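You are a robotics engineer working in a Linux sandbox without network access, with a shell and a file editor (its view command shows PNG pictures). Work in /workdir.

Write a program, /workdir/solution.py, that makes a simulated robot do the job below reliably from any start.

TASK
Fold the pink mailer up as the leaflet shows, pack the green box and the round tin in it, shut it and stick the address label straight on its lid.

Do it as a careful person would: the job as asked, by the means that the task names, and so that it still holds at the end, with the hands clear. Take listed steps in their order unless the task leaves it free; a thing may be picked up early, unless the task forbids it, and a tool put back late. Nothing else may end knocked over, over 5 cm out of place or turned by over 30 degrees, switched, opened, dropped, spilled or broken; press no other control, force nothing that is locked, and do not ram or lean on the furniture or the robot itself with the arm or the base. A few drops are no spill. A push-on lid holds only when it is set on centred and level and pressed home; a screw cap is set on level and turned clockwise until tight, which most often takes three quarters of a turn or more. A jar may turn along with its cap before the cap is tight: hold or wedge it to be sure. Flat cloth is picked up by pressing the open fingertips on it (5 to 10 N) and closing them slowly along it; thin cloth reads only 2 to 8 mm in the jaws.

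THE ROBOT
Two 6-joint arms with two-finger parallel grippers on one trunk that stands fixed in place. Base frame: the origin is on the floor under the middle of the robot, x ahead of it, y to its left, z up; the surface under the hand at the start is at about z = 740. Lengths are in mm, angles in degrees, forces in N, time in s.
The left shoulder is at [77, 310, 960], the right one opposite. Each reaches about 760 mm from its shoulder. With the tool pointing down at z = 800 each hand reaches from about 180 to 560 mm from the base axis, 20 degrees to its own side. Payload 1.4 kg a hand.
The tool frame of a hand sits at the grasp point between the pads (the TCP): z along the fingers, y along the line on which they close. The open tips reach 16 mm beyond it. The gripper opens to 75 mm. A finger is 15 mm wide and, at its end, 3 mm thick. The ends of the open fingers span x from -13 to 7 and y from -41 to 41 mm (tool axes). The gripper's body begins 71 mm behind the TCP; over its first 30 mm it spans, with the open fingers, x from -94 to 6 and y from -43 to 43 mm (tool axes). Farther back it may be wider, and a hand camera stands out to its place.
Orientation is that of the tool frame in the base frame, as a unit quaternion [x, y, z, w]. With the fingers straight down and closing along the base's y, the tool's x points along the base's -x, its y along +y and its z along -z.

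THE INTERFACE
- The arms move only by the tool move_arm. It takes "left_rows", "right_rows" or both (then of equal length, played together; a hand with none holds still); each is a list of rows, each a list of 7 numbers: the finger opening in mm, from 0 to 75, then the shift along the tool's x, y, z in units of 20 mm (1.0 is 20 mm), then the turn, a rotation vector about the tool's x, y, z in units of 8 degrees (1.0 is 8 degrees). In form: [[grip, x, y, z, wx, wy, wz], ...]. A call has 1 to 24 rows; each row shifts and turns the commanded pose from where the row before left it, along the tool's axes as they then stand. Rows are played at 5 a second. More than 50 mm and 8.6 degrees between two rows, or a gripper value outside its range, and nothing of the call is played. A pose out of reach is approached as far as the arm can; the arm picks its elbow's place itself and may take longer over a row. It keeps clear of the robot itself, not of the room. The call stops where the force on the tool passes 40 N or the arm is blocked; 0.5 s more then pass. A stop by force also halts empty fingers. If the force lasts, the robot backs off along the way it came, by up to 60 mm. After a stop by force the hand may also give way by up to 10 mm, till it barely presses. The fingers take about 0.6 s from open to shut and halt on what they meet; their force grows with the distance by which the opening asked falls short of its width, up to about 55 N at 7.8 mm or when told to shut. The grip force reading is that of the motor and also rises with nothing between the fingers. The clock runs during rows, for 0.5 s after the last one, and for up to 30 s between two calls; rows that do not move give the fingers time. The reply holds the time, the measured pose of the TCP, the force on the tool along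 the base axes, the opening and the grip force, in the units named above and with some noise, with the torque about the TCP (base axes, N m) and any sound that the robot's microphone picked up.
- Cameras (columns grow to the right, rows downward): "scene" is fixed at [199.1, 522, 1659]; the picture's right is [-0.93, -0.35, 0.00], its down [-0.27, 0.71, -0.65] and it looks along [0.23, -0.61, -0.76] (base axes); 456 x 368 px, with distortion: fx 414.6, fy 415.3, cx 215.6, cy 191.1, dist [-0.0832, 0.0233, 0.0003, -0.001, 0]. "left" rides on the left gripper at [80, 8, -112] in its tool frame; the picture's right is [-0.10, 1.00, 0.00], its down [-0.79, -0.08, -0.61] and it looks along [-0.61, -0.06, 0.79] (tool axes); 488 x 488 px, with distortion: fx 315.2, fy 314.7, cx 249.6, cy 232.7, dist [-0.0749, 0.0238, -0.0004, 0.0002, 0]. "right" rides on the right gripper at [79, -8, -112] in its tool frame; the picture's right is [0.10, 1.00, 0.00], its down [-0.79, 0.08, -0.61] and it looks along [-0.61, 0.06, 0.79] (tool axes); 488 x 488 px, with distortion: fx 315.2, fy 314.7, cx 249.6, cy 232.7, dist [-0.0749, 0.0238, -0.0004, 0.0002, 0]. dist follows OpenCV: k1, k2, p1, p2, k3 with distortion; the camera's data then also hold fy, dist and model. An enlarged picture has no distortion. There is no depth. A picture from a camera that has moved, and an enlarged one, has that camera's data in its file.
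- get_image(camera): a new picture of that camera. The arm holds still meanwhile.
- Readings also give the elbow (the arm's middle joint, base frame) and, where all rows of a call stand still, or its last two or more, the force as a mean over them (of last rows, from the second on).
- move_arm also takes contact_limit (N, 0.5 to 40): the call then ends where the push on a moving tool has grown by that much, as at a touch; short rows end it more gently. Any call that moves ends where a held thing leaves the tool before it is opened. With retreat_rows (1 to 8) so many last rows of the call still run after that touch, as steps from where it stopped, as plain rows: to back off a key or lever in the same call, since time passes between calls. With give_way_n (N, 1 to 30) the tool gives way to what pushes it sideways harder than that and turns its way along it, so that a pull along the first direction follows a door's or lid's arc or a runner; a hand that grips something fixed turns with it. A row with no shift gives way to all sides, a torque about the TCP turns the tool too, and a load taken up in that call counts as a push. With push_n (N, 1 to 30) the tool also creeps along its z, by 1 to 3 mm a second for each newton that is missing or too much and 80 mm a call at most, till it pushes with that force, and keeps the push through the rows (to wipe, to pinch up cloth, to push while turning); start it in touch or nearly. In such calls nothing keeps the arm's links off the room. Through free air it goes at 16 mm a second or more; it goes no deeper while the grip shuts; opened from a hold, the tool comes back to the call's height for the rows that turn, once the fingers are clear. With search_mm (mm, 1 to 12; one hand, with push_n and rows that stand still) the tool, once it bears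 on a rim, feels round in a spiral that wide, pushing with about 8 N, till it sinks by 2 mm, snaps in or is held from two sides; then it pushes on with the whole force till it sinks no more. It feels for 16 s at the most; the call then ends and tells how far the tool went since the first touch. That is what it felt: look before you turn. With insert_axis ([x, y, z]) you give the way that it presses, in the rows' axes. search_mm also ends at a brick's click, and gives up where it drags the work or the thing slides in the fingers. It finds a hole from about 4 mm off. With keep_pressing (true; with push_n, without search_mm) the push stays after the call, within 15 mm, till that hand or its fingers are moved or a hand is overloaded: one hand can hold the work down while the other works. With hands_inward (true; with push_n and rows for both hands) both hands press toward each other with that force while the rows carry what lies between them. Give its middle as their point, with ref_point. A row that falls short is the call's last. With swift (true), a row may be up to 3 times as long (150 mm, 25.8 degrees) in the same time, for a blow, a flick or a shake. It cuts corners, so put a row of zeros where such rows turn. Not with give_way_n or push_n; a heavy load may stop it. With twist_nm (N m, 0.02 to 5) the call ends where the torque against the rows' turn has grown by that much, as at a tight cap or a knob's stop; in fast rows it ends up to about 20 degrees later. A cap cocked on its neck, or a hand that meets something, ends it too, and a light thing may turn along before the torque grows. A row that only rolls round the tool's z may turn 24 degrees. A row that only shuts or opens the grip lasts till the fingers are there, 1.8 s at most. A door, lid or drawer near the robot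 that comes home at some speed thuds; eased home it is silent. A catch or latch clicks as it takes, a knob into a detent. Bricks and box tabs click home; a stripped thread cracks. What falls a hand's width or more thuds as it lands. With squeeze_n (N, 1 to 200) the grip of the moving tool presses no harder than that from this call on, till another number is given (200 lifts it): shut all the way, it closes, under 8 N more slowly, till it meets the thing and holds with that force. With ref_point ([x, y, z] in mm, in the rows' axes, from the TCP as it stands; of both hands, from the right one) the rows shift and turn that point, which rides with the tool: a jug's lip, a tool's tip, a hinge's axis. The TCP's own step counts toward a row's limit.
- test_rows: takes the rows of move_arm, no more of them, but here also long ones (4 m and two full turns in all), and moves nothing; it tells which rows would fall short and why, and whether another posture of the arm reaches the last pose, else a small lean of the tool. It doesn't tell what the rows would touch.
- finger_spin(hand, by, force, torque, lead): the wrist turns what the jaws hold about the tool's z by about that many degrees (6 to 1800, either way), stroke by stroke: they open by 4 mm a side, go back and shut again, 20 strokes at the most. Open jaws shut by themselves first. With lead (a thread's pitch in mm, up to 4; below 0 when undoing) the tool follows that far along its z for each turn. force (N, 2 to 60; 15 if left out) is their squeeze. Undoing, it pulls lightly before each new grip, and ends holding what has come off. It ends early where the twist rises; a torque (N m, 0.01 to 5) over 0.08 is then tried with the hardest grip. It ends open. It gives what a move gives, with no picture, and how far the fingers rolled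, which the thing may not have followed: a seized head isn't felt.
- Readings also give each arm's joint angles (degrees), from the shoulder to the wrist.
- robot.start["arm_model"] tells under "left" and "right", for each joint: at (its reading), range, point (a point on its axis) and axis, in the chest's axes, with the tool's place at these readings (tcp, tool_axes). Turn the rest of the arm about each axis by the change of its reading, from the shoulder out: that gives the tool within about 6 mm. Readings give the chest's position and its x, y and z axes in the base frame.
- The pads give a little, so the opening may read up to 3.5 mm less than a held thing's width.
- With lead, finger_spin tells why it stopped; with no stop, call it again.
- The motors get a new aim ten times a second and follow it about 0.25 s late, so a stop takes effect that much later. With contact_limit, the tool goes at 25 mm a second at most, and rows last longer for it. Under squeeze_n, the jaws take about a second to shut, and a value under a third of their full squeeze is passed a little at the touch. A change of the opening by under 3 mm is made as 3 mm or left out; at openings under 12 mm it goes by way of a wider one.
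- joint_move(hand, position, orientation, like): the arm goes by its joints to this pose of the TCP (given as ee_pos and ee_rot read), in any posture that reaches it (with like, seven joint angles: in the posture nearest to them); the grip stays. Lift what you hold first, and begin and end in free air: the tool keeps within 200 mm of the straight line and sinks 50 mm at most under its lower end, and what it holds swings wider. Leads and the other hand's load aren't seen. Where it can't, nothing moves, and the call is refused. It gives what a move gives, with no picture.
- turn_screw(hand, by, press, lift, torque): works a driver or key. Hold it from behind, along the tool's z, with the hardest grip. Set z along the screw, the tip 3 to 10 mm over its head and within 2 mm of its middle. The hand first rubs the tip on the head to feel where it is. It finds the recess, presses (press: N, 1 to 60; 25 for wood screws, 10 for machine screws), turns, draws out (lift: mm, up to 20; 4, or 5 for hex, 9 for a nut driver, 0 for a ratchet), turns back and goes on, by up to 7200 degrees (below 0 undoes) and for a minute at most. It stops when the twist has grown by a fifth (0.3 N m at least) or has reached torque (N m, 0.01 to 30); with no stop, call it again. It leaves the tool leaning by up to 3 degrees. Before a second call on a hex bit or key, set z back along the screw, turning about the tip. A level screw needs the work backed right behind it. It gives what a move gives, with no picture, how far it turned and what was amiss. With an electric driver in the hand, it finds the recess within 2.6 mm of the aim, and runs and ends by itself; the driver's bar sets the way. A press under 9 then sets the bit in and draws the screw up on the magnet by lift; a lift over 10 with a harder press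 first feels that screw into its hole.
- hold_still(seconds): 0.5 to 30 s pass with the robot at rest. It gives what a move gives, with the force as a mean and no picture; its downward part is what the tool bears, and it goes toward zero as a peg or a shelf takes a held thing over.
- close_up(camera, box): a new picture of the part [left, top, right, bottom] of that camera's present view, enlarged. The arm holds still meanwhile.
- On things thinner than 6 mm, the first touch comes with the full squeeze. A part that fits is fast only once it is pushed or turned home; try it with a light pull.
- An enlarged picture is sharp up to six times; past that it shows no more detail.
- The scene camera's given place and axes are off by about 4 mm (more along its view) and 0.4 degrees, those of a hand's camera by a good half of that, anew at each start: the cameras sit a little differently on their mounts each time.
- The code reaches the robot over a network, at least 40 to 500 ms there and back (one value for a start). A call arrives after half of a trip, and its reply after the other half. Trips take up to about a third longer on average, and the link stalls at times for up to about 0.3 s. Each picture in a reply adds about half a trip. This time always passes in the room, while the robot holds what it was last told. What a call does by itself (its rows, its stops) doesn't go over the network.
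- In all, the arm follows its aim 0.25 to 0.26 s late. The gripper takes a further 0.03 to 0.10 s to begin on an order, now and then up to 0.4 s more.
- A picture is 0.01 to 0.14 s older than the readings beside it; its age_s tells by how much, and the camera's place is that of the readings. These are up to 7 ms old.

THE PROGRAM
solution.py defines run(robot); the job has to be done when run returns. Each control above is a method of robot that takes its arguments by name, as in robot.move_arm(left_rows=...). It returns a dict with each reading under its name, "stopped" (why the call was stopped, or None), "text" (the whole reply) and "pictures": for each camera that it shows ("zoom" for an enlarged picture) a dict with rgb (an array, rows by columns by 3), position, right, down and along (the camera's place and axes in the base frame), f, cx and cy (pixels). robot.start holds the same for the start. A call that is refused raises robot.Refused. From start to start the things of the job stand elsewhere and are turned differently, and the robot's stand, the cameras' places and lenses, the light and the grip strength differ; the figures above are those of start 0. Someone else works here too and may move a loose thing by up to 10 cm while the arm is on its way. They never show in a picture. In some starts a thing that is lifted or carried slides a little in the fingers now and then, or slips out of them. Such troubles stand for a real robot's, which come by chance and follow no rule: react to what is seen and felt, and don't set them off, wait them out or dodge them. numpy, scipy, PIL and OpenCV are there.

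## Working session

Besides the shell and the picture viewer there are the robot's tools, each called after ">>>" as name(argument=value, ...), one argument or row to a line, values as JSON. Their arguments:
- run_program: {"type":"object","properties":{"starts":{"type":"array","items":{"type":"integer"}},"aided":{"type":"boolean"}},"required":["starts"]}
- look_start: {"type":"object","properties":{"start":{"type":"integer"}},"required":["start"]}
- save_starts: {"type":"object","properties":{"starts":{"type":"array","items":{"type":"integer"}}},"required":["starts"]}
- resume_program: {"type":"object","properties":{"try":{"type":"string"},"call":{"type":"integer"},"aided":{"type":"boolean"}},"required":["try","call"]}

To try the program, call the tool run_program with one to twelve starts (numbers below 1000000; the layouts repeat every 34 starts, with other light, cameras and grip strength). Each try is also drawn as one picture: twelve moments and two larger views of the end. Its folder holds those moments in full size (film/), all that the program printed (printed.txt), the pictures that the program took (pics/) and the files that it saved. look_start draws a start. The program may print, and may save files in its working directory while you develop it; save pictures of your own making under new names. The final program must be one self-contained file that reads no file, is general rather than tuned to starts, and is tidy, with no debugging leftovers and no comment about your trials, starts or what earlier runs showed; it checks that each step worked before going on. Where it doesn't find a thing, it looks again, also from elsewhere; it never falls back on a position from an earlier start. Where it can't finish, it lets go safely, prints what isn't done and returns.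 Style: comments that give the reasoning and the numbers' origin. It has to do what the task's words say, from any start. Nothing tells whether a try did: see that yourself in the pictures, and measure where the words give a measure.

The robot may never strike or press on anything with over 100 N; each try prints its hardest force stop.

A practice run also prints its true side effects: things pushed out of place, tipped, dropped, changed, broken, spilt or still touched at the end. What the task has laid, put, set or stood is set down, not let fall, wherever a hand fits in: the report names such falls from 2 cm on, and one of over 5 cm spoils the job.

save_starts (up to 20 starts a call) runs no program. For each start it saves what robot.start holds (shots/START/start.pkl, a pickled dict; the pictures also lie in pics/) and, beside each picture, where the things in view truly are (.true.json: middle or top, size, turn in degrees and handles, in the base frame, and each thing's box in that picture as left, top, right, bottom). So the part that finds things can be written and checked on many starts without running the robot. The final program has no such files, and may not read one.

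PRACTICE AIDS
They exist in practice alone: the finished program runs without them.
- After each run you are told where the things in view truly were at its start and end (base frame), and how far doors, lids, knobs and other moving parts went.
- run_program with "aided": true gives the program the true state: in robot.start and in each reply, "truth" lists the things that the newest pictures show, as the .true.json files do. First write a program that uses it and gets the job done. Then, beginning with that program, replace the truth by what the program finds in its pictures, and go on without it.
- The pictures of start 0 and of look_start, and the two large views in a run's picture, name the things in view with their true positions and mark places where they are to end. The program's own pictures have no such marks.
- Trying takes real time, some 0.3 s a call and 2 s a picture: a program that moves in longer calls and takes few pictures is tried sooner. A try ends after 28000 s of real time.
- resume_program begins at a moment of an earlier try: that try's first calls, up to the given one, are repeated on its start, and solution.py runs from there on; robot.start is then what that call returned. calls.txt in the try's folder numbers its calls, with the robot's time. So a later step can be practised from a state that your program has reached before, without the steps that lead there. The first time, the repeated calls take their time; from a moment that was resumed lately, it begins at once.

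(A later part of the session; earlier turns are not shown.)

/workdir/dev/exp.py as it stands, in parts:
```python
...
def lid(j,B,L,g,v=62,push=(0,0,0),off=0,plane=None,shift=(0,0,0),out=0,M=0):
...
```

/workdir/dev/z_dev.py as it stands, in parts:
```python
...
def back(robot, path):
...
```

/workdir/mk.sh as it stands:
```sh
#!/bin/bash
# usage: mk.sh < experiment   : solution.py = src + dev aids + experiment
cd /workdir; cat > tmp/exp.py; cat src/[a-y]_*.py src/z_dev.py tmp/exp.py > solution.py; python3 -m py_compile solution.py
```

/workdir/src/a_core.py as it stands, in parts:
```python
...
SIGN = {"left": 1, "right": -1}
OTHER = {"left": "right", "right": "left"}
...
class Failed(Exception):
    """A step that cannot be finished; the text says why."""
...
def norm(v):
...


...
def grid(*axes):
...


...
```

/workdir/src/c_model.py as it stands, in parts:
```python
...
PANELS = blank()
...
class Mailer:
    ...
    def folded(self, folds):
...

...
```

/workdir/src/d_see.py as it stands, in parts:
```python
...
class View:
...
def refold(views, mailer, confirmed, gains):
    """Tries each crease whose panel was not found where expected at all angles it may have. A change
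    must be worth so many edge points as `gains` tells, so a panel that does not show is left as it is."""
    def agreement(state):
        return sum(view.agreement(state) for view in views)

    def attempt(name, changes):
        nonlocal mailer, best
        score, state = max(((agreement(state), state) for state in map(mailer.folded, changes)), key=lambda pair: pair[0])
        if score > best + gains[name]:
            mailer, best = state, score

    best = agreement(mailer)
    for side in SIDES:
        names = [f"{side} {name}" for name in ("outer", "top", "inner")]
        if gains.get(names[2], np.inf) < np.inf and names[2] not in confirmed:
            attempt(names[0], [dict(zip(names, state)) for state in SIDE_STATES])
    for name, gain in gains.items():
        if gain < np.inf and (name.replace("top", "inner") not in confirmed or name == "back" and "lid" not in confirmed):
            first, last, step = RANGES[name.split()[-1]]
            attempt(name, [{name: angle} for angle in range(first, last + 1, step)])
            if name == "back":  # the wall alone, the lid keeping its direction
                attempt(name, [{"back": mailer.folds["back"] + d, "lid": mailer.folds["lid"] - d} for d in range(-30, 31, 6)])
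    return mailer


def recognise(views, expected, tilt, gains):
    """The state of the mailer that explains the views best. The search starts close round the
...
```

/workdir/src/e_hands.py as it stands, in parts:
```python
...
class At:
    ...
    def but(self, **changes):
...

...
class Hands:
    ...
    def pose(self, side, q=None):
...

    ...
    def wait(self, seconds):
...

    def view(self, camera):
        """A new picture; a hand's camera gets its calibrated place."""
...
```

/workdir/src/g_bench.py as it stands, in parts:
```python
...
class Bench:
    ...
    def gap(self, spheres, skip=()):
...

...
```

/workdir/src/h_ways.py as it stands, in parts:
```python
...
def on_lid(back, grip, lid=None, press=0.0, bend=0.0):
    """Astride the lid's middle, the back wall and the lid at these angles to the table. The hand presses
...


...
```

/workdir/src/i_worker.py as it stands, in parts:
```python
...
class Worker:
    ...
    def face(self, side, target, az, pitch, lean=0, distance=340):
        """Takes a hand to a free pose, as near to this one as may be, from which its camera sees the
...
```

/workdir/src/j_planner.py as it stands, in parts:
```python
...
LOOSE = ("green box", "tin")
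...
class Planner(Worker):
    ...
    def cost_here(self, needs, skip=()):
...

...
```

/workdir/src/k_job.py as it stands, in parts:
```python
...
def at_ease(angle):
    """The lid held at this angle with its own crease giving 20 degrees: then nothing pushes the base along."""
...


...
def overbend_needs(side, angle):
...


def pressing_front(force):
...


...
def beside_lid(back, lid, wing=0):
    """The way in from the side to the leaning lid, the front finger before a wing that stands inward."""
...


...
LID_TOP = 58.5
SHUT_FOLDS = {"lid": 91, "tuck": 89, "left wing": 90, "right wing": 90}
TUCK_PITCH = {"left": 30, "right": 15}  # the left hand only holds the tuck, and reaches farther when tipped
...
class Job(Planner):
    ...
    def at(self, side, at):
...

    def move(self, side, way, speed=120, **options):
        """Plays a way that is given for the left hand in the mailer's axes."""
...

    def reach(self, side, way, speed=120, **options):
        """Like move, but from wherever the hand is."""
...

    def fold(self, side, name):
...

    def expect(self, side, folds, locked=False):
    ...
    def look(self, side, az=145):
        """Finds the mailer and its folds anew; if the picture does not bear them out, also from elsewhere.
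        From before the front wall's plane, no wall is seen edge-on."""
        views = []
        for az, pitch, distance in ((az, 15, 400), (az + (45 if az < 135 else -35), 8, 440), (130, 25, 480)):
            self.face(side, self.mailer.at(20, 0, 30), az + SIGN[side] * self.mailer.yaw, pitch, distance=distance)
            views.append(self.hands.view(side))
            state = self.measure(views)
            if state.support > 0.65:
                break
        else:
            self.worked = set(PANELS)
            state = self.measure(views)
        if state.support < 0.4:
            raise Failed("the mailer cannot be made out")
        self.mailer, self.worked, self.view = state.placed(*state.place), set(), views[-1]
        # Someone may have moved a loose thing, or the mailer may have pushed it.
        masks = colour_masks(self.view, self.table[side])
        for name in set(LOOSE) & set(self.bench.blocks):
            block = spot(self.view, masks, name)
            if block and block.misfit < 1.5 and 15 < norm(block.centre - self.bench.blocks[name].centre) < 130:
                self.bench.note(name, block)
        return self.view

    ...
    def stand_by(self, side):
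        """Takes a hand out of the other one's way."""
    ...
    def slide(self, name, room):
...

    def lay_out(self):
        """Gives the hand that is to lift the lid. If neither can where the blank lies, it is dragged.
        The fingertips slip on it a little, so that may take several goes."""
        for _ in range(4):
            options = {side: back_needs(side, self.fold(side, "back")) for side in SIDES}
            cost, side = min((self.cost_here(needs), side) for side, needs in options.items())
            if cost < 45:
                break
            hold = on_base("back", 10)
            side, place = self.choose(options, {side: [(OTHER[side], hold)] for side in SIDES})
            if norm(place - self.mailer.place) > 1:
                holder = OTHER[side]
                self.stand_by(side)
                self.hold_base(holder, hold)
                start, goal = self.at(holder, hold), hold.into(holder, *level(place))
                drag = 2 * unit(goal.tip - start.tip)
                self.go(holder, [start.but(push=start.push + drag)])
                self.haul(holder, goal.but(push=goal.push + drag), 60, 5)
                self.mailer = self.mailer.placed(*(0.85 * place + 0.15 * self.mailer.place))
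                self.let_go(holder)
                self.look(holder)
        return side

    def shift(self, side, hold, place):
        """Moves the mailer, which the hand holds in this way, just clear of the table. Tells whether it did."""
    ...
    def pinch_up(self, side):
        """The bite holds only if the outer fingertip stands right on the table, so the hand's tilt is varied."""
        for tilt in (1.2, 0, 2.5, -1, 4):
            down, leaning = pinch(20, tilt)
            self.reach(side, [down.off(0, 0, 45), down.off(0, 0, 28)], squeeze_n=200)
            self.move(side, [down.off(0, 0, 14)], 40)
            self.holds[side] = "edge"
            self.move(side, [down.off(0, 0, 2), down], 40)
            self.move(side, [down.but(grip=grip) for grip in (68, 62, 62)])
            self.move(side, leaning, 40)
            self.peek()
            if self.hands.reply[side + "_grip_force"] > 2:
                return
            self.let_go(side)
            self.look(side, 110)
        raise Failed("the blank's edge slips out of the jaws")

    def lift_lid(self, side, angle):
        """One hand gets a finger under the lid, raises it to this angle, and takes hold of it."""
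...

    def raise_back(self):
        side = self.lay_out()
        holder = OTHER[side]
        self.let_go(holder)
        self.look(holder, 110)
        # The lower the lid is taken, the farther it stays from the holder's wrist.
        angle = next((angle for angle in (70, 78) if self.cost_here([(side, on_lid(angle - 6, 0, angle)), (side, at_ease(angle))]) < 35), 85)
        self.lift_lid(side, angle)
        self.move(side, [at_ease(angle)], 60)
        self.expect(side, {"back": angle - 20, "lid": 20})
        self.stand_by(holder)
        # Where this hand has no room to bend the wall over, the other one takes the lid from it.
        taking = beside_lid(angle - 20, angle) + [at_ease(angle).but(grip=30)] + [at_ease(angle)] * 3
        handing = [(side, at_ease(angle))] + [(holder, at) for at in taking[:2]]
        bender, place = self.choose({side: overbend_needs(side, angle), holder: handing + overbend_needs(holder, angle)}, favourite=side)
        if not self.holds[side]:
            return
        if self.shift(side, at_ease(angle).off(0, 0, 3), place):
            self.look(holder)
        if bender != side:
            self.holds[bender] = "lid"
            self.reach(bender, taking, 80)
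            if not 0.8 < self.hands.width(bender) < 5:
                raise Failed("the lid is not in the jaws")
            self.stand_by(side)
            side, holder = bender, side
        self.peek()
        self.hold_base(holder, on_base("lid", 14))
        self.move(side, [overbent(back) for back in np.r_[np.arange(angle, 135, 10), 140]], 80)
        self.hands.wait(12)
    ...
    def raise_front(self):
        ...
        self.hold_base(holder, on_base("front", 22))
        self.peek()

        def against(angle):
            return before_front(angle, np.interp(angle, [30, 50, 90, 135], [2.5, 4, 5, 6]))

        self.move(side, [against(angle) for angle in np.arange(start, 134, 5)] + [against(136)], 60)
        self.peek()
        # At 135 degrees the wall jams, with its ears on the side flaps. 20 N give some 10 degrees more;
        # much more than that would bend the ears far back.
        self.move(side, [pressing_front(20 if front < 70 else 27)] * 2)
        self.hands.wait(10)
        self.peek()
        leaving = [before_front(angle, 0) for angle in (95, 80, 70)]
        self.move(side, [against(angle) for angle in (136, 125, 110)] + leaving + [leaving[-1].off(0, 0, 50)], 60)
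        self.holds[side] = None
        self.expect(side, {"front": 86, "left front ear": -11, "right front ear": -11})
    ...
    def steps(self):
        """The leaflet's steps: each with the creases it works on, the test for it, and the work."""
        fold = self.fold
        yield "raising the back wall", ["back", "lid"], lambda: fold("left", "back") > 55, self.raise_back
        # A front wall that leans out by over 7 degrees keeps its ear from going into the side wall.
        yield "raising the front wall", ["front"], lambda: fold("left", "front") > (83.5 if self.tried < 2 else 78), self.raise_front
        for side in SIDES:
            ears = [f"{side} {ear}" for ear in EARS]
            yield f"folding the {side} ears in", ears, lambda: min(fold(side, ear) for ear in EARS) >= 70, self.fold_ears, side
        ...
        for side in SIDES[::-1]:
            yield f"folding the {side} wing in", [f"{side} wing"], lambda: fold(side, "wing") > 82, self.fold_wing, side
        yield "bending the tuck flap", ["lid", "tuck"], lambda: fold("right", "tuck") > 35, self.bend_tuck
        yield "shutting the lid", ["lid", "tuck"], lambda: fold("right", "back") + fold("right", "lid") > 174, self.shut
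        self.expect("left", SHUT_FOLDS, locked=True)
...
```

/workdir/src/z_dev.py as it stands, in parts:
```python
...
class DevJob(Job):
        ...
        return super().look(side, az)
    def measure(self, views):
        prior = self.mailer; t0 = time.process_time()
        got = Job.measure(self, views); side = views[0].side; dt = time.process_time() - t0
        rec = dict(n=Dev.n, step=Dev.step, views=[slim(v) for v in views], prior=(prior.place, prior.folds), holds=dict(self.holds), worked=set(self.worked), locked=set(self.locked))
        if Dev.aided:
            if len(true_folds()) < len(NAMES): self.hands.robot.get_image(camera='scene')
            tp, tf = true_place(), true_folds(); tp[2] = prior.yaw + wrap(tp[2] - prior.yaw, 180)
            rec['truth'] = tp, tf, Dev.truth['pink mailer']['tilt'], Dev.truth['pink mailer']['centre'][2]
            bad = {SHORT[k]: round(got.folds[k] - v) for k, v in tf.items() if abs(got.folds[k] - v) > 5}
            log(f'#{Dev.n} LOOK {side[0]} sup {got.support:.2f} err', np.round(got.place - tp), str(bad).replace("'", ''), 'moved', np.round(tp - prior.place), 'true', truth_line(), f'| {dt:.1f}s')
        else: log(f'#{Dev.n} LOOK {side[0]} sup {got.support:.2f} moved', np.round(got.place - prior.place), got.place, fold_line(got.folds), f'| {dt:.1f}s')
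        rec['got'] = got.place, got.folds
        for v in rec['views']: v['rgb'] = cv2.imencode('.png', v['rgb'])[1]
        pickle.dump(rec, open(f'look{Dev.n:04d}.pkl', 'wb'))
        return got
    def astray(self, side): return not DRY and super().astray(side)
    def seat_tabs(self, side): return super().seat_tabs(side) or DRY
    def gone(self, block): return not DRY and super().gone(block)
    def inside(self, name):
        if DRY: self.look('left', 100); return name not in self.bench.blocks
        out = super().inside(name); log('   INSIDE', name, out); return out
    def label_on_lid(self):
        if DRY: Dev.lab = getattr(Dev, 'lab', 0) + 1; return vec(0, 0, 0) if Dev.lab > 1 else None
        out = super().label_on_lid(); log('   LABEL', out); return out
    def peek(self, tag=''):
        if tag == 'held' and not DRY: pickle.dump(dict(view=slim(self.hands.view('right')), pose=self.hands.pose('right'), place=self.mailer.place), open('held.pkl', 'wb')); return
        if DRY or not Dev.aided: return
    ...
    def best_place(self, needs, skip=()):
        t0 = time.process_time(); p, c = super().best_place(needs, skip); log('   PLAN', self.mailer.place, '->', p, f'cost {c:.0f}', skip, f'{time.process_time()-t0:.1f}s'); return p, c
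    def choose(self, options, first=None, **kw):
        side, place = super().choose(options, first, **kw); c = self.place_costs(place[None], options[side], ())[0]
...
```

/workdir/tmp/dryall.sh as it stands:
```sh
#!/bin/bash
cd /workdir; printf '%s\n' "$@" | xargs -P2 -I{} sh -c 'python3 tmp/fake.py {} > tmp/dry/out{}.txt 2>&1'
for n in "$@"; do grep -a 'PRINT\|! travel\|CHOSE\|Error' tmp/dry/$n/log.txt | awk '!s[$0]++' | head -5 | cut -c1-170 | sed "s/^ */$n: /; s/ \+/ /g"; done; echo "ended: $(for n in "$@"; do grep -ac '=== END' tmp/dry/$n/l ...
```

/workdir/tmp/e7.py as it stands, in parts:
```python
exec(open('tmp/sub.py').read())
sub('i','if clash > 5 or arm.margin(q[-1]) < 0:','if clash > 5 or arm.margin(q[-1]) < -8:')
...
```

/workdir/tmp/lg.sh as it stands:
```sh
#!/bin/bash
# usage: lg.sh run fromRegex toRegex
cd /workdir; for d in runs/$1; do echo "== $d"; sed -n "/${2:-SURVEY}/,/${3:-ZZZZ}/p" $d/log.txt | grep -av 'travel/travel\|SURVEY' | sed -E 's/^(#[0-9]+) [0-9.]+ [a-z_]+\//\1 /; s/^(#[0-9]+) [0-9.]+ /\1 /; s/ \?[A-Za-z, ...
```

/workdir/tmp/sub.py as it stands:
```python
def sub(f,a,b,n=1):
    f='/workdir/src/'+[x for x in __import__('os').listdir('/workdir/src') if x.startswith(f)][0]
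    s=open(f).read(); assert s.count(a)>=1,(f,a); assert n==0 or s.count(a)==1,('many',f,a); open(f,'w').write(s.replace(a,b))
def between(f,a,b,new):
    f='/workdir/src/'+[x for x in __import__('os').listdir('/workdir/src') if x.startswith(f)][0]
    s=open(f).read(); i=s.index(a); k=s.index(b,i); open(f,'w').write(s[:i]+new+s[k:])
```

```bash
cd /workdir && W=200 tmp/lg.sh '108*352' 'ck1 ' 'ck3 ' | tail -n +17 | grep -av 'PLAN\|let_go\|hold_base' | cut -c1-190; python3 tmp/ev.py 2>/dev/null | head -0; for d in runs/108_*; do grep -a 'LOOK' $d/log.txt | grep -a '{.*: -\?[0-9][0-9]' | grep -av '{tuck: -\?1[0-9]}' | sed -E "s/^/${d:14} /; s/ moved.*true \[[^]]*\]//; s/ \?.*//; s/ [LR][a-z]*=-?[0-2] / /g" | cut -c1-150; done | grep -av '^347' | head -50
```

```text
#118 raise_front L22 at [2.4 32.3 31.5] d [9.1 -2.7 2.7] r [-0.3 -2.4 -0.4] F [-7.6 -0.3 4.4] w 35.4 
#119 >> [426.4 43.3 -18.6] tilt 0 F=135 B=74
#120 raise_front L7 at [5.4 33.4 28.5] d [12.1 -1.6 -0.3] r [-0.1 -2.8 -0.3] F [-12.3 -1.6 17.8] w 36.1 
#122 >> [426.4 43.3 -19.6] tilt 0 F=138 B=73 Lfe=-8 Rfe=-8
#123 raise_front L18 at [-52 34.5 92.4] d [-1 -0.5 1.3] r [0.1 0.1 -0.1] F [-1 0.5 -2.1] w 43.9 
#127 LOOK l sup 0.92 err [1 1 0] {} moved [6 -6 -4] true [426.4 43.3 -19.6] tilt 0 F=82 B=73 | 0.8s
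#130 hold_lid R4 at [96.1 -60.5 118.1] d [0.2 1.5 1.6] r [0.1 0.1 0.1] F [-3.6 -3.1 0.1] w 59.6 
#131 hold_lid R3 at [77 -60.8 121.9] d [2.2 1.2 2.3] r [0.2 -0.4 0 ] F [-1.1 -1.1 0.4] w 2.1 g 59 
#132 raise_front R2 at [70.1 -63.5 132.1] d [-0.6 -1.5 -3.1] r [-0.5 0.5 -0.2] F [0.9 1.6 -1.8] w 2.1 g 59 
#133 raise_front R4 at [101.4 -62.7 114.7] d [1.5 -0.7 -0.5] r [0.1 -0.8 0.1] F [-8.4 -5.2 -0.8] w 2.1 g 59 
#134 >> [420.5 45.4 -17.6] tilt 4 B=72 tuck=1 Lw=11
#136 raise_front L5 at [-45.7 34.7 46.5] d [-0.8 -0.3 0.6] r [0.1 0.1 -0.3] F [3 1.1 -0.5] w 39.1 
#137 raise_front R2 at [100.4 -63 108.4] d [0.5 -1 -3.9] r [-0.2 -0.2 -0.1] F [1.2 -0.5 -0.1] w 50.1 
#138 >> [421.5 45.4 -17.6] tilt 0 F=82 B=71 tuck=1
#143 >> [421.5 45.4 -16.6] tilt 0 F=82 B=70
#144 raise_front L13 at [2.6 35.4 38.8] d [9.2 0.4 10 ] r [0.3 -2.4 -0.2] F [-7 0.1 5.8] w 36.8 
#145 >> [421.5 45.4 -17.6] tilt 0 F=140 B=70 Lfe=-11 Lw=11 Rfe=-11
#146 raise_front L10 at [14.6 36.4 21.8] d [21.3 1.4 -7 ] r [0.6 -5.4 -0.5] F [-8.1 -0.8 14.1] w 37.0 
#148 >> [421.5 45.4 -17.6] tilt 0 F=161 B=70 Lfe=-79 Rfe=-79
#149 raise_front L21 at [-51.8 34.7 91.5] d [-0.7 -0.3 0.4] r [0.3 -0.1 -0.2] F [0.6 0.2 -2.5] w 44.4 
#153 LOOK l sup 0.86 err [1 1 0] {} moved [-6 -2 0] true [422.5 45.4 -17.6] tilt 0 F=81 B=70 tuck=1 Rfe=-45 | 0.8s
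#153 ===== ck2 @151 folding the left ears in
#156 hold_front R4 at [-60.7 -42.2 36.9] d [0.3 2.8 0.2] r [0 0.2 0.3] F [-0.9 -5.3 2.2] w 30.1 
#157 hold_front R5 at [-57 -48 34] d [-1.7 -3 -3.4] r [-0.7 0.4 -0.1] F [-0.2 -1 3.1] w 2.5 g 59 
#160 LOOK l sup 0.83 err [1 2 0] {Lfe: 42} moved [-3 0 0] true [420.5 46.4 -17.6] tilt 0 F=88 B=70 Lfe=-44 Rfe=-43 | 0.5s
#162 sweep L2 at [80.4 155.5 33.5] d [-0.4 0.3 -0.5] r [-0.1 0.5 0.2] F [2.3 0.6 1.7] w 0.0 
#163 sweep L3 at [80.1 125.4 14.2] d [3.9 4.9 2.2] r [0.2 -0.8 0.5] F [3.9 3.1 0.6] w 0.0 
#164 sweep L11 at [47 51.3 26.2] d [10.5 -2 8.3] r [-0.4 -2.6 -0.3] F [-2.8 0 2.1] w 0.0 
#166 sweep L13 at [27.4 166.9 96.7] d [0.3 0 0.7] r [0.3 -0.1 0.4] F [0.7 -0.6 0 ] w 0.0 
#169 LOOK l sup 0.83 err [2 1 0] {Lfe: 42, Lbe: -7} moved [-1 -2 0] true [420.5 46.4 -17.6] tilt 0 F=88 B=66 lid=-1 Lfe=-44 Lbe=93 Rfe=-43 | 0.5s
#171 sweep L2 at [-82.5 154.6 34 ] d [-0.8 0.3 -2.4] r [-0.2 0.6 -0.1] F [0.2 -0.7 1 ] w 0.0 
#172 sweep L3 at [-74.9 119.9 15.2] d [0.8 0.1 0.5] r [0 -0.3 -0.2] F [-0.6 1.2 0.9] w 0.0 
#173 sweep L11 at [-38.5 55.1 16.2] d [-13.3 -4.9 -0.2] r [-1.3 2.5 -0.5] F [5.1 0.8 -2.5] w 0.0 
#175 sweep L12 at [-21.7 167.7 92.2] d [1.1 0.8 0.7] r [0 -0.2 -0.2] F [0.3 -0.1 -1 ] w 0.0 
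#178 LOOK l sup 0.83 err [1 0 0] {Lfe: 129, Lbe: -5} moved [-2 -1 0] true [420.5 46.4 -17.6] tilt 0 F=88 B=66 lid=-1 Lfe=-45 Lbe=93 Rfe=-43 | 0.3s
#178 ===== ck3 @176 folding ears in
351 #154 LOOK l sup 0.88 err [ 0. -1.  1.] {Lfe: -11} tilt 0 F=89 B=67 Lfe=95 Lbe=89 Rfe=-38 Rbe=-1
351 #165 LOOK r sup 0.88 err [-0.  1. -1.] {Lfe: -11} tilt 0 F=88 B=68 Lfe=95 Lbe=89 Lw=7 Rfe=-38
351 #174 LOOK r sup 0.88 err [-0.  1. -0.] {Lfe: -11, Rbe: -9} tilt 0 F=88 B=66 Lfe=95 Lbe=89 Lw=7 Rfe=-38 Rbe=96
351 #183 LOOK r sup 0.88 err [-1.  1. -0.] {Lfe: -11, Rbe: -8} tilt 0 F=88 B=66 Lfe=95 Lbe=89 Lw=7 Rfe=91 Rbe=96
351 #190 LOOK r sup 0.90 err [-1.  0.  0.] {Lfe: -11, Rbe: -8} tilt 0 F=88 B=66 Lfe=95 Lbe=89 Lw=7 Rfe=91 Rbe=96
351 #203 LOOK r sup 0.92 err [-0.  0. -0.] {Lfe: -11, Rbe: -8} tilt 0 F=88 B=67 Lfe=94 Lbe=89 Lw=7 Rfe=91 Rbe=96
351 #208 LOOK l sup 0.81 err [-0. -1. -1.] {Lfe: -10} tilt 0 F=88 Lfe=94 Lw=7 Rfe=91 Rbe=96 Ro=44 Rt=22 Rw=-1
351 #371 LOOK r sup 0.77 err [ 3. -1. -2.] {tuck: 78} tilt 0 tuck=41 Lfe=90 Lo=90 Lt=81 Li=98 Lw=90 Ro=90 Rt=82 Ri=98 Rw=90
351 #397 LOOK r sup 0.62 err [ 1. -1.  0.] {lid: 45, tuck: 56, Lw: -102} tilt 0 lid=53 tuck=33 Lfe=90 Lo=90 Lt=81 Li=98 Lw=90 Ro=90 Rt=82 Ri=97 Rw=90
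351 #403 LOOK r sup 0.63 err [0. 1. 1.] {lid: 54, tuck: 48, Lw: -107} tilt 0 F=90 lid=53 tuck=33 Lfe=90 Lo=90 Lt=81 Li=98 Lw=90 Rt=82 Rw=90
352 #160 LOOK l sup 0.83 err [1. 2. 0.] {Lfe: 42} tilt 0 F=88 B=70 Lfe=-44 Rfe=-43 Rbe=-2
352 #169 LOOK l sup 0.83 err [2. 1. 0.] {Lfe: 42, Lbe: -7} tilt 0 F=88 B=66 lid=-1 Lfe=-44 Lbe=93 Rfe=-43 Rbe=-1
352 #178 LOOK l sup 0.83 err [1. 0. 0.] {Lfe: 129, Lbe: -5} tilt 0 F=88 B=66 lid=-1 Lfe=-45 Lbe=93 Rfe=-43 Rbe=-1
352 #189 LOOK r sup 0.86 err [ 2. -0. -0.] {Lfe: 129} tilt 0 F=88 B=67 lid=-1 Lfe=-45 Lbe=93 Lw=15 Rfe=-43
352 #198 LOOK r sup 0.87 err [1. 1. 0.] {Lfe: 129, Rbe: -7} tilt 0 F=88 B=67 lid=-1 Lfe=-45 Lbe=93 Lw=15 Rfe=-43 Rbe=94
352 #207 LOOK r sup 0.89 err [ 1.  1. -0.] {Lfe: 129, Rbe: -5} tilt 0 F=88 B=67 lid=-1 Lfe=-45 Lbe=93 Lw=15 Rfe=90 Rbe=94
352 #214 LOOK r sup 0.89 err [1. 0. 0.] {Lfe: 129, Rbe: -5} tilt 0 F=88 B=67 lid=-1 Lfe=-45 Lbe=93 Lw=15 Rfe=90 Rbe=94
352 #227 LOOK r sup 0.90 err [1. 1. 0.] {Lfe: 129, Rbe: -5} tilt 0 F=88 B=67 lid=-1 Lfe=-45 Lbe=93 Lw=15 Rfe=90 Rbe=94
352 #232 LOOK l sup 0.79 err [ 1.  1. -0.] {Lfe: 129} tilt 0 F=88 tuck=1 Lfe=-45 Lw=15 Rfe=90 Rbe=94 Ro=42 Rt=22 Ri=1
352 #239 LOOK r sup 0.84 err [1. 1. 0.] {Lfe: 130} tilt 0 F=88 B=78 lid=1 tuck=1 Lfe=-45 Lbe=93 Lw=5
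352 #252 LOOK r sup 0.81 err [ 0. -0.  1.] {Lfe: 131} tilt 0 B=89 lid=1 tuck=1 Lfe=-45 Lbe=93 Lw=11 Rt=82
352 #266 LOOK l sup 0.83 err [1. 2. 0.] {Lfe: 131} tilt 0 F=88 B=88 lid=-1 Lfe=-45 Lbe=93 Rfe=90 Ro=90 Rt=82 Ri=97
352 #279 LOOK l sup 0.86 err [ 3.  1. -0.] {Lfe: 131} tilt 1 F=89 B=88 lid=-1 Lfe=-45 Lbe=93 Lo=40 Rfe=90 Ro=90 Rt=82 Ri=97
352 #283 LOOK l sup 0.86 err [ 1. -0. -0.] {Lfe: 131} tilt 1 F=89 B=88 lid=-1 Lfe=-45 Lbe=93 Lo=40 Rfe=90 Ro=90 Rt=82 Ri=97
352 #351 LOOK l sup 0.87 err [3. 1. 0.] {Lfe: 156} tilt 0 F=88 lid=-1 tuck=-1 Lfe=-67 Lt=82 Lw=-14 Rfe=90 Ro=90 Rt=82 Ri=97
352 #371 LOOK r sup 0.85 err [ 2.  1. -0.] {Lfe: 156} tilt 0 F=88 tuck=2 Lfe=-67 Lo=90 Lt=82 Li=97 Lw=-14 Rfe=90 Rt=82 Rw=91
352 #393 LOOK r sup 0.85 err [ 4.  1. -1.] {Lfe: 156} tilt 0 lid=1 tuck=42 Lfe=-67 Lo=90 Lt=82 Li=97 Lw=90 Ro=90 Rt=82 Ri=97 Rw=91
352 #405 LOOK r sup 0.45 err [ 9. 11. -3.] {lid: 77, tuck: 19, Lfe: 156, Lw: -111, Rw: -80} tilt 0 lid=10 tuck=70 Lfe=-67 Lo=90 Lt=82 Li=97 Lw=90 Ro=9
352 #408 LOOK r sup 0.87 err [ 4.  1. -0.] {tuck: 44, Rw: 27} tilt 0 lid=10 tuck=70 Lo=90 Lt=82 Li=97 Lw=90 Rfe=90 Ro=90 Rt=82 Ri=97 Rw=90
352 #420 LOOK r sup 0.85 err [1. 0. 0.] {lid: 12, Lfe: 155} tilt 0 lid=85 tuck=94 Lfe=-66 Lo=90 Lt=82 Li=97 Lw=90 Ro=90 Rt=82 Ri=97 Rw=90
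352 #449 LOOK l sup 0.79 err [-1.  1.  0.] {lid: 9, tuck: -7, Lfe: 155} tilt 0 F=88 B=91 lid=82 tuck=96 Lfe=-66 Lo=90 Lt=82 Li=97 Lw=90 Rfe=90 Ro=90 R
352 #462 LOOK l sup 0.80 err [-0. -0. -1.] {Lfe: 155} tilt 0 F=88 B=91 lid=87 tuck=92 Lfe=-66 Lo=90 Lt=82 Li=97 Lw=90 Rfe=90 Ro=90 Rt=82 Ri=97 Rw=90
353 #235 LOOK r sup 0.91 err [-1.  1.  1.] {Rt: 26} tilt 0 F=86 B=87 lid=1 tuck=-1 Lfe=92 Lbe=94 Lw=6 Rt=70
353 #243 LOOK l sup 0.75 err [-0. -2.  0.] {Rfe: 6, Rbe: 6, Ro: 37, Rt: 46, Ri: 11} tilt 0 F=88 lid=1 tuck=-1 Lfe=92 Lbe=94 Lw=6 Rfe=89 Rbe=88 Ro=51 R
353 #446 LOOK r sup 0.84 err [ 1. -0. -0.] {lid: 11} tilt 0 lid=91 Lfe=90 Lo=90 Lt=82 Li=98 Lw=90 Ro=90 Rt=80 Ri=99 Rw=90
356 #368 LOOK r sup 0.79 err [ 3.  0. -2.] {tuck: 80} tilt 0 lid=1 tuck=40 Lfe=90 Lo=90 Lt=81 Li=98 Lw=89 Ro=90 Rt=82 Ri=97 Rw=90
356 #380 LOOK r sup 0.74 err [-0. -1.  0.] {lid: 79, tuck: 58, Lw: -109} tilt 0 lid=18 tuck=30 Lfe=90 Lo=90 Lt=81 Li=98 Lw=89 Ro=90 Rt=82 Ri=97 Rw=90
356 #409 LOOK l sup 0.21 err [  2.  -7. -12.] {lid: 58, tuck: 58} tilt 8 F=90 B=91 lid=33 tuck=31 Lbe=90 Lo=90 Lt=81 Li=98 Lw=88 Ro=90 Rt=82 Ri=97 Rw=
356 #412 LOOK l sup 0.13 err [ -2. -11. -12.] {lid: 58, tuck: 58} tilt 8 B=91 lid=33 tuck=31 Lt=81 Ro=90 Rt=82 Ri=97 Rw=90
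356 #415 LOOK l sup 0.30 err [-6. -7. -1.] {lid: 58, tuck: 58} tilt 8 F=90 B=91 lid=33 tuck=31 Lo=90 Lt=81 Li=98 Lw=88 Ro=90 Rt=82 Ri=97 Rw=90
358 #156 LOOK l sup 0.90 err [2. 0. 1.] {Lbe: -14} tilt 0 F=88 B=66 lid=-1 Lfe=-16 Lbe=101 Rfe=-16 Rbe=-1
358 #165 LOOK l sup 0.86 err [ 1. -1.  1.] {lid: -7, Lfe: -8, Lbe: -14} tilt 0 F=88 B=66 lid=-1 Lfe=94 Lbe=100 Rfe=-16 Rbe=-1
358 #176 LOOK r sup 0.84 err [1. 1. 1.] {Lfe: -8, Lbe: -11} tilt 0 F=88 B=67 lid=-1 Lfe=94 Lbe=100 Lw=8 Rfe=-16
358 #185 LOOK r sup 0.83 err [2. 1. 0.] {Lfe: -8, Lbe: -9, Rbe: -10} tilt 0 F=88 B=67 lid=-1 Lfe=94 Lbe=100 Lw=8 Rfe=-16 Rbe=96
360 #145 LOOK l sup 0.89 err [ 1. -1.  0.] {Lbe: -13} tilt 0 F=89 B=68 lid=-1 Lfe=-10 Lbe=99 Rfe=-10 Rbe=-1
360 #154 LOOK l sup 0.91 err [ 0. -1.  0.] {Lbe: -11} tilt 0 F=89 B=68 lid=-1 Lfe=91 Lbe=99 Rfe=-10 Rbe=-1
361 #174 LOOK r sup 0.83 err [ 0.  2. -0.] {Lw: 49} tilt 0 F=88 B=67 Lfe=91 Lbe=95 Lw=12 Rfe=-24 Rbe=95
361 #183 LOOK r sup 0.80 err [-1.  1.  0.] {Lw: 50, Rfe: -6} tilt 0 F=88 B=67 Lfe=91 Lbe=95 Lw=12 Rfe=91 Rbe=95
361 #190 LOOK r sup 0.92 err [-1.  0.  1.] {Lw: 39, Rfe: -6} tilt 0 F=88 B=68 Lfe=91 Lbe=95 Lw=12 Rfe=91 Rbe=95
361 #203 LOOK r sup 0.93 err [-2.  2.  1.] {Lw: 36, Rfe: -6} tilt 0 F=88 B=68 Lfe=91 Lbe=95 Lw=12 Rfe=91 Rbe=95
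```

```bash
cd /workdir && for d in runs/108_*; do echo "${d:14} $(awk '/===== ck/{s=$4} /heard/{printf "%s ", s}' $d/log.txt) | $(grep -a 'stopped in row' $d/log.txt | grep -a '^#' | grep -av 'left the tool' | sed -E 's/ at \[.*stopped in row/ row/' | cut -c1-110 | tr '\n' ';')"; done; W=170 tmp/lg.sh '108*353' 'ck5 ' 'ck6 ' | grep -av PLAN | head -40; W=170 tmp/lg.sh '108*364' 'ck8 ' 'ck9 ' | grep -av PLAN | head -14;  W=170 tmp/lg.sh '108*353' 'ck8 ' 'ck9 ' | grep -av PLAN | head -20
```

```text
347  | 
348 ck5 ck7  | #268 482.7 seat_tabs/seat_tabs L8 row 2 (left hand): the force on the tool passed its limit at 40 N (the readi;
351 ck5 ck7  | 
352 ck5 ck7  | 
353 ck5 ck7  | 
356 ck5 ck7  | 
358 ck5 ck7  | 
360 ck5 ck7  | 
361 ck5 ck7  | 
362 ck5 ck7  | #226 441.6 seat_tabs/seat_tabs R8 row 2 (right hand): the force on the tool passed its limit at 40 N (the read;
363 ck5 ck7  | 
364 ck5 ck7  | 
== runs/108_start353
#198 ===== ck5 @196 rolling wall
#200 let_go L8 at [-53.8 95.5 113.5] d [0.5 -0.6 1.7] r [-0.2 -0.1 0.2] F [0.3 -0.3 -0.4] w 36.4 
#203 LOOK l sup 0.88 err [-1 -1 1] {} moved [0 0 -1] true [392.9 -83.6 -5 ] tilt 0 F=88 lid=-1 tuck=1 Lfe=92 Lbe=94 Lw=7 Rfe=93 Rbe=95 Ro=42 Rt=23 | 0.3s
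#205 hold_lid L4 at [107.7 62.4 111.6] d [0.6 0.4 -0.9] r [-0.2 -0.1 0.1] F [-4.4 1.6 0.4] w 61.5 
#206 hold_lid L3 at [73.1 62.8 118.1] d [-1.7 0.8 -1.5] r [-0.3 0.5 -0.1] F [2.8 -0.4 -0.1] w 2.2 g 57 
#207 roll_side L3 at [72.4 64.8 115.7] d [-2.4 2.8 -3.9] r [0.5 0.9 0.2] F [7.2 -0.7 6.9] w 2.2 g 57 
#210 LOOK r sup 0.92 err [0 1 1] {} moved [-3 2 -1] true [388.9 -82.6 -5 ] tilt 0 F=88 B=78 lid=1 tuck=1 Lfe=92 Lbe=94 Lw=4 Rbe=95 | 0.3s
#212 roll_side R15 at [-22.4 -68.9 67.6] d [-2.4 1.9 3.5] r [1.2 0.5 0.3] F [-4.7 -5.9 2.1] w 47.1 
#213 roll_side L3 at [54 65 119.2] d [4.2 3 -2.2] r [0.4 -0.8 0 ] F [6.5 -1.9 4.6] w 2.2 g 56 
#214 roll_side R9 at [-15.8 -71.7 17.1] d [4.2 2.3 3.1] r [0.4 -0.9 0 ] F [-1.9 -0.3 2.5] w 31.5 
#215 roll_side R4 at [-14.3 -84 18.5] d [2.7 1 2.5] r [0.1 -0.4 -0.2] F [-1.8 -0.7 1.8] w 8.4 g 49 
#216 seat_tabs R2 at [-17.8 -83.9 28.1] d [-0.8 1.1 0.1] r [-0.1 0.2 0.2] F [-3.8 -3.2 -0.3] w 22.3 
#217 seat_tabs R4 at [-16.9 -84.5 28.4] d [0.1 0.5 0.4] r [0.3 0 0.2] F [-0.3 -0.2 0.5] w 8.7 
#218 seat_tabs R7 at [-18.6 -85.1 26.3] d [-1.6 -0.1 5.3] r [0 0.3 0.2] F [-1.7 -0.6 19 ] w 8.7 
#219 seat_tabs R5 at [-22.7 -88.5 21.6] d [-5.7 -3.5 0.6] r [-0.7 1.3 0.2] F [-2.2 0 25.1] w 8.8 
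#220 seat_tabs R8 at [-27.9 -85.9 7.8] d [-10.9 -0.9 -8.2] r [0 2.4 0.3] F [-0.6 0.7 -0.9] w 13.0 
#221 seat_tabs R3 at [-16.2 -84.6 29.3] d [0.8 0.4 1.3] r [0 -0.1 -0.2] F [1.3 1.1 -2.3] w 21.9 
#222 seat_tabs R4 at [-17 -85.5 27.8] d [0 -0.5 -0.2] r [0.1 -0.1 0 ] F [-0.6 0.5 0.1] w 8.5 
#223 seat_tabs R7 at [-18.5 -85.8 26.1] d [-1.5 -0.8 5.1] r [-0.2 0.2 0.2] F [-1.6 -0.6 20.1] w 8.5 
#224 seat_tabs R5 at [-23.5 -89.3 21.7] d [-6.5 -4.3 0.7] r [-0.8 1.2 0.1] F [-2.1 0.1 25.6] w 8.5 
#225 seat_tabs R8 at [-25.2 -85.4 10.9] d [-8.2 -0.4 -5.1] r [0.1 1.7 0.1] F [-0.3 0.4 -0.9] w 12.8 
#226 seat_tabs R3 at [-16.6 -84.9 28.6] d [0.4 0.1 0.6] r [0.2 -0.2 0 ] F [0.1 0.4 -1.3] w 21.8 
#227 seat_tabs R4 at [-16.3 -85.4 28.7] d [0.7 -0.4 0.7] r [-0.2 0.2 -0.2] F [-2.4 -1.3 -0.1] w 8.8 
#228 seat_tabs R7 at [-17.6 -85.5 26.8] d [-0.6 -0.5 5.8] r [-0.2 0.2 0 ] F [-0.1 1.3 20.5] w 8.4 
#229 seat_tabs R5 at [-22.2 -88.6 22 ] d [-5.2 -3.6 1 ] r [-0.9 1.1 0.1] F [-1 -0.6 26.2] w 8.4 
#230 seat_tabs R8 at [-29.6 -85.6 7.2] d [-12.6 -0.6 -8.8] r [-0.4 2.7 0.5] F [1 -0.1 -1.4] w 14.5 
#231 roll_side R5 at [-23.6 -84.6 90.6] d [-0.6 0.4 0.6] r [0 0.1 0.2] F [-0.1 -0.3 -2.4] w 26.6 
#232 let_go L9 at [49.9 118.3 194.2] d [2.1 -0.2 1.4] r [0.1 -0.7 0 ] F [1.1 0 -1.3] w 36.1 
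#235 LOOK r sup 0.91 err [-1 1 1] {Rt: 26} moved [-2 -1 0] true [386.9 -82.6 -4 ] tilt 0 F=86 B=87 lid=1 tuck=-1 Lfe=92 Lbe=94 Lw=6 Rt=70 | 0.8s
#238 hold_front L4 at [-56.7 44.7 36.9] d [1.6 -0.3 -0.2] r [0.3 0.2 -0.1] F [-1.6 1.3 1.9] w 30.1 
#239 hold_front L5 at [-57.3 47.3 34.9] d [-2 2.3 -2.5] r [0.4 0.7 0.2] F [-1.9 1.1 4.4] w 2.5 g 57 
#240 let_go L8 at [-56.8 98.4 112.6] d [0.5 -0.2 0.8] r [0.1 -0.5 -0.1] F [0.4 -1.1 -0.9] w 36.4 
#243 LOOK l sup 0.75 err [0 -2 0] {Rfe: 6, Rbe: 6, Ro: 37, Rt: 46, Ri: 11} moved [-2 0 0] true [383.9 -81.6 -3 ] tilt 0 F=88 lid=1 tuck=-1 Lfe=92 Lbe=94 Lw=6 Rfe=89 Rbe=8
#245 hold_lid L4 at [75.6 61.1 120.9] d [-0.8 -0.9 0.4] r [0.1 0.2 -0.1] F [-0.5 -0.2 -0.1] w 60.0 
#246 hold_lid L3 at [75 62.2 120.3] d [0.1 0.2 0.7] r [-0.3 -0.1 0 ] F [-3.1 1.7 0.1] w 2.1 g 57 
#247 roll_side L3 at [72.1 62.2 117 ] d [-2.7 0.2 -2.5] r [0.5 0.3 -0.3] F [0.6 -0.5 8.2] w 2.1 g 58 
#250 LOOK r sup 0.81 err [1 1 1] {Rbe: 6} moved [-1 3 0] true [382.9 -80.6 -3 ] tilt 0 F=88 B=80 tuck=-1 Lfe=92 Lbe=94 Lw=4 Rbe=88 | 0.3s
#252 roll_side R15 at [-24.3 -69.8 62.7] d [-4.3 1 -1.5] r [0.1 1.2 0.1] F [-0.2 -3.7 -0.7] w 47.5 
#253 roll_side L3 at [50.7 61.8 120.8] d [0.9 -0.2 -0.6] r [0.2 -0.6 -0.2] F [4.1 -1.2 6.4] w 2.1 g 57 
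== runs/108_start364
#279 ===== ck8 @277 packing the green box
#283 LOOK l sup 0.92 err [-1 0 0] {} moved [1 0 0] true [368.7 29.5 -1 ] tilt 0 lid=-1 tuck=-1 Lfe=90 Lo=90 Lt=82 Li=97 Lw=-16 Rfe=90 Ro=90 Rt=82 | 0.2s
 INSIDE green box False
#285 FIND green box [554.5 123.7 749 ] 75.3 0.69 true [554.8 124.5 -105 749 ]
 GRIP green box [0 0 -10] (np.float64(0.0), np.float64(161.94429966966055))
#287 FIND green box [554.3 123 749 ] 75.1 0.75 true [554.8 124.5 -105 749 ]
 SLIDE green box [554.3 123 756 ] [-64.3 77 0 ] [2.2 -6 -7.7]
#289 slide L2 at [184.1 95.4 28 ] d [-1.1 -0.8 2 ] r [0.1 0 -0.1] F [2.7 -0.2 1.4] w 21.6 
#290 slide L4 at [184 97.6 18.6] d [-1.2 1.4 2.6] r [0.3 0.2 0.1] F [0.5 -0.5 8.2] w 21.6 
#291 slide L8 at [121.4 173.6 21.6] d [6.7 -4.8 5.6] r [-1.2 -1.8 -0.7] F [4.8 -1.7 3.6] w 21.6 
#292 slide L4 at [123.3 171.8 74.2] d [1.9 -1.8 2.6] r [-0.6 -0.5 -0.3] F [-1.2 -0.3 -1.4] w 21.6 
#295 LOOK l sup 0.89 err [0 -1 0] {} moved [1 0 1] true [368.7 29.5 0 ] tilt 0 lid=-1 tuck=-1 Lfe=90 Lt=82 Li=97 Lw=-16 Rfe=90 Ro=90 Rt=82 Ri=97 | 0.3s
#303 FIND green box [457.5 155.3 749 ] 75.9 0.66 true [457.8 156.5 -104 749 ]
== runs/108_start353
#308 ===== ck8 @306 packing the green box
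#311 hold_front R4 at [-59.5 -45.2 35.7] d [-3 -0.2 -1.6] r [0.2 0.2 -0.1] F [0.2 -0.7 0.5] w 29.5 
#312 hold_front R5 at [-53.8 -46.6 35.9] d [1.5 -1.6 -1.5] r [-0.9 -0.2 -0.5] F [-2.3 0.1 4.3] w 2.5 g 57 
#313 shift R2 at [-53.2 -44.8 38.8] d [2.1 0.2 -0.6] r [-0.2 -0.3 -0.2] F [4.3 0.1 -4.6] w 2.5 g 57 
#314 shift R3 at [-56.9 -47.4 37.9] d [-1.6 -2.4 -1.5] r [-0.5 0.5 -0.4] F [0.6 0.2 -1 ] w 2.5 g 57 
#315 carry R2 at [-57.7 -48.8 35.9] d [-2.4 -3.8 -1.5] r [-1 0.6 -0.5] F [1.1 -1.5 8.1] w 2.5 g 57 
#316 let_go R8 at [-55.8 -98.8 112.8] d [1.5 -0.3 1 ] r [-0.3 -0.2 -0.1] F [0.3 0.8 -1.9] w 35.5 
#320 LOOK l sup 0.89 err [-1 -1 0] {} moved [0 -2 -1] true [371.9 -71.6 -3 ] tilt 0 tuck=-1 Lfe=90 Lo=90 Lt=82 Li=98 Lw=-11 Rfe=90 Ro=90 Rt=80 Ri=99 | 0.1s
 INSIDE green box False
#322 FIND green box [575.2 81.6 749 ] -13.5 0.89 true [574 80.2 -14 749 ]
 GRIP green box [4.9 -1.2 -8.7] (np.float64(30.0), np.float64(6.0))
 GRIP green box [4.9 -1.2 -8.7] (np.float64(30.0), np.float64(6.0))
 GRIP green box [4.9 -1.2 -8.7] (np.float64(30.0), np.float64(6.0))
#325 pick_up L5 at [196.8 165.2 4 ] d [0.4 0.4 0 ] r [0.1 -0.2 0.1] F [0.7 -0.3 1.7] w 66.0 
#326 grasp L4 at [196.8 165.9 4.8] d [0.4 1.1 0.8] r [0.2 0 -0.2] F [-1.8 0.1 -0.1] w 47.9 g 0 
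#327 grasp L4 at [196.6 165.2 4.7] d [0.1 0.4 0.7] r [0.3 0.1 -0.2] F [-3.4 0.9 0.3] w 41.2 g 12 
#328 pick_up L3 at [196.9 164.4 73.2] d [0.5 -0.4 -0.8] r [0.1 -0.1 -0.3] F [9.9 -2.6 -1.9] w 41.1 g 12 
 ! stopped in row 1 (left hand): the held thing left the tool; the commanded pose is now the measured one
 PRINT packing the green box: the green box slipped out
```

```bash
cd /workdir && python3 - <<'E'
exec(open('tmp/sub.py').read())
between('k','    def measure(self, views):','        self.mailer, self.worked, self.view =','''    def measure(self, views):
        """A crease just bent may be at any angle. So may those that a passing hand can brush, but a change
        there needs stronger evidence. The others are only measured anew, unless they are still flat."""
        gains = {name: np.inf for name, angle in self.mailer.folds.items() if angle}
        gains |= dict.fromkeys(("back", "lid", views[0].side + " wing"), 20) | dict.fromkeys(self.worked, 6)
        fixed = self.locked | ({"base", "front"} if "front" in self.holds.values() else {"base"})
        hanging = "lid" in self.holds.values() and self.mailer.folds["back"] < 82
        return recognise(views, self.mailer, 6 if hanging else 0.5, {name: gains[name] for name in PANELS if name in gains.keys() - fixed})

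    def look(self, side, az=145):
        """Finds the mailer and its folds anew; if the picture does not bear them out, also from elsewhere.
        A flap that is seen edge-on does not show, so fresh folds always get two views."""
        views = []
        for az, pitch, distance in ((az, 15, 400), (az + (45 if az < 135 else -38), 22, 420), (130, 8, 480)):
            self.face(side, self.mailer.at(20, 0, 30), az + SIGN[side] * self.mailer.yaw, pitch, distance=distance)
            views.append(self.hands.view(side))
            if len(views) > 1 or not self.worked - {"front"}:
                state = self.measure(views)
                if state.support > 0.65:
                    break
        else:
            self.worked = set(PANELS)
            state = self.measure(views)
        if state.support < 0.4:
            raise Failed("the mailer cannot be made out")
''')
sub('d','''    for name, gain in gains.items():
        if gain < np.inf and (name''','''    if gains.get("tuck", np.inf) < np.inf and "lid" in gains and "tuck" not in confirmed:
        attempt("tuck", [{"lid": lid, "tuck": tuck} for lid, tuck in grid(np.arange(0, 91, 9), np.arange(0, 101, 20))])
    for name, gain in gains.items():
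        if gain < np.inf and (name''')
sub('k','''lambda: fold(side, "wing") > 82, self.fold_wing, side
''','''lambda: fold(side, "wing") > 82, self.fold_wing, side
            self.expect(side, {"wing": fold(side, "wing")}, locked=True)
''')
sub('k','SHUT_FOLDS = {"lid": 91, "tuck": 89, "left wing": 90, "right wing": 90}','SHUT_FOLDS = {"lid": 91, "tuck": 89}')
between('k','        # At 135 degrees the wall jams','        self.peek()\n        leaving = [before_front','''        # At 135 degrees the wall jams, with its ears on the side flaps. It must go 12 degrees further, but
        # no more, or the ears stay bent far back. So the force is dosed by how far the fingertip sinks.
        self.move(side, [pressing_front(9)] * 2)
        jammed, force = self.hands.pose(side)[0], 14
        for _ in range(6):
            self.move(side, [pressing_front(force)])
            self.hands.wait(1.5)
            force = min(force + np.clip(6 - norm(self.hands.pose(side)[0] - jammed), -3, 3), 27)
''')
between('k','    def choose(self, options','    def lay_out(self):','''    def choose(self, options, first=None, favourite=None, folds=None):
        """Of several ways to do a piece of work, {hand: needs}, the best one and the place for it. `first`
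        tells what each needs where the mailer is now, `folds` how it will be folded by then.
        Loose things in the way are slid aside, unless a hand has the lid."""
        def best(skip):
            now, self.mailer = self.mailer, self.mailer.folded(folds or {})
            plans = [(side, *self.best_place(needs, skip)) for side, needs in options.items()]
            cost, side, place = min([(cost + self.cost_here(first[side] if first else [], skip) + 20 * (favourite == OTHER[side]), side, place)
                                     for side, place, cost in plans])
            room, self.mailer = self.room(place, options[side]), now
            return cost, side, place, room

        for _ in range(3):
            cost, side, place, _ = best(())
            if cost < 40 or "lid" in self.holds.values():
                break
            freed, _, _, room = best(LOOSE)
            if freed > cost - 25:
                break
            self.slide(min((name for name in LOOSE if name in self.bench.blocks), key=lambda name: self.bench.blocks[name].gap(room)), room)
        return side, place

''')
between('k','    def raise_back(self):','        if self.shift(side, at_ease(angle)','''    def overbending(self, side):
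        """The angle at which this hand can take the lid: the lower, the farther that stays from the other
        wrist. And what each hand needs to bend the wall over; the other one must first take the lid from it."""
        angle = next((angle for angle in (70, 78) if self.cost_here([(side, on_lid(angle - 6, 0, angle)), (side, at_ease(angle))]) < 35), 85)
        handing = [(side, at_ease(angle))] + [(OTHER[side], at) for at in beside_lid(angle - 20, angle)]
        return angle, {side: overbend_needs(side, angle), OTHER[side]: handing + overbend_needs(OTHER[side], angle)}

    def raise_back(self):
        # Room for the overbending is made while both hands are still free.
        side = self.lay_out()
        angle, options = self.overbending(side)
        self.choose(options, favourite=side, folds={"back": angle - 20, "lid": 20})
        side = self.lay_out()
        holder = OTHER[side]
        self.look(holder, 110)
        angle, options = self.overbending(side)
        self.lift_lid(side, angle)
        self.move(side, [at_ease(angle)], 60)
        self.expect(side, {"back": angle - 20, "lid": 20})
        self.stand_by(holder)
        bender, place = self.choose(options, favourite=side)
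''')
sub('k','self.reach(bender, taking, 80)','self.reach(bender, beside_lid(angle - 20, angle) + [at_ease(angle).but(grip=30)] + [at_ease(angle)] * 3, 80)')
E
echo "def run(robot): dev_run(robot, tries=3)" | ./mk.sh && time tmp/dryall.sh 7 8 11 12 13 16 18 20 21 22 23 24; W=170 tmp/lg.sh '108*352' 'ck14 ' 'ck15 ' | grep -av PLAN | head -12
```

```text
7: CHOSE 0 right [380. 71. -4.] cost 6773 rim -86
11: CHOSE 0 left [410. 75. 33.] cost 2820 rim -52
12: CHOSE 0 left [364. 5.5 -12. ] cost 216 rim -4
12: CHOSE 10 right [372. 49.5 -7. ] cost 64 4r:field13 7r:J7 13r:body3 rim 49
16: CHOSE 0 left [384. -8. 3.6] cost 199 rim -6
18: CHOSE 0 left [382. -5.5 -5. ] cost 251 rim -1
20: CHOSE 0 left [396. 0. 19.] cost 598 rim -3
21: CHOSE 0 left [418. 25.5 10. ] cost 6322 rim -84
22: CHOSE 0 left [408. 41.5 27. ] cost 1647 rim -38
23: CHOSE 0 left [400. 8. 3.] cost 245 rim 5
24: CHOSE 0 right [378. 128.5 -7. ] cost 994 rim -27
ended: 12 of 12
== runs/108_start352
#420 ===== ck14 @418 laying the label on
 LABEL None
#422 FIND label [462.2 -169.6 815.3] 1.9 0.68 true [461.2 -171 1.4 815 ]
#424 lay_label R5 at [139.4 -220.9 76.5] d [3 0.6 -0.8] r [0.1 -0.6 -0.2] F [-1.7 -1 1.4] w 29.9 
#425 lay_label R3 at [137.7 -222 82.7] d [1.3 -0.5 4.4] r [0.6 -0.7 -0.3] F [0.4 0.3 0.4] w 0.2 
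#426 lay_label R8 at [118.7 -223.8 145.2] d [-0.8 -0.1 -0.1] r [0.1 0.2 0.1] F [1.3 -0.3 -1.1] w 0.2 
#428 lay_label R4 at [-19.9 -1.5 108.1] d [0.1 -1.5 -0.4] r [-0.8 0 -0.1] F [0.1 -0.3 1.6] w 0.2 
#430 lay_label R2 at [-21.4 -0.9 95.6] d [-0.4 -0.9 -0.9] r [-0.1 0 -0.2] F [0.3 -0.5 0.9] w 0.2 
 ! right hand out of reach, approached as far as the arm can: row 4 (row 4: the arm would meet the robot's body; short by 7.0 mm and 0.0 degrees)
 ! right hand out of reach, approached as far as the arm can: row 1 (row 1: the arm would meet the robot's body; short by 13.0 mm and 0.0 degrees)
 ! right hand out of reach, approached as far as the arm can: row 1 (row 1: the arm would meet the robot's body; short by 18.0 mm and 1.0 degrees)
real	2m2.883s
user	3m25.569s
sys	0m1.628s
```

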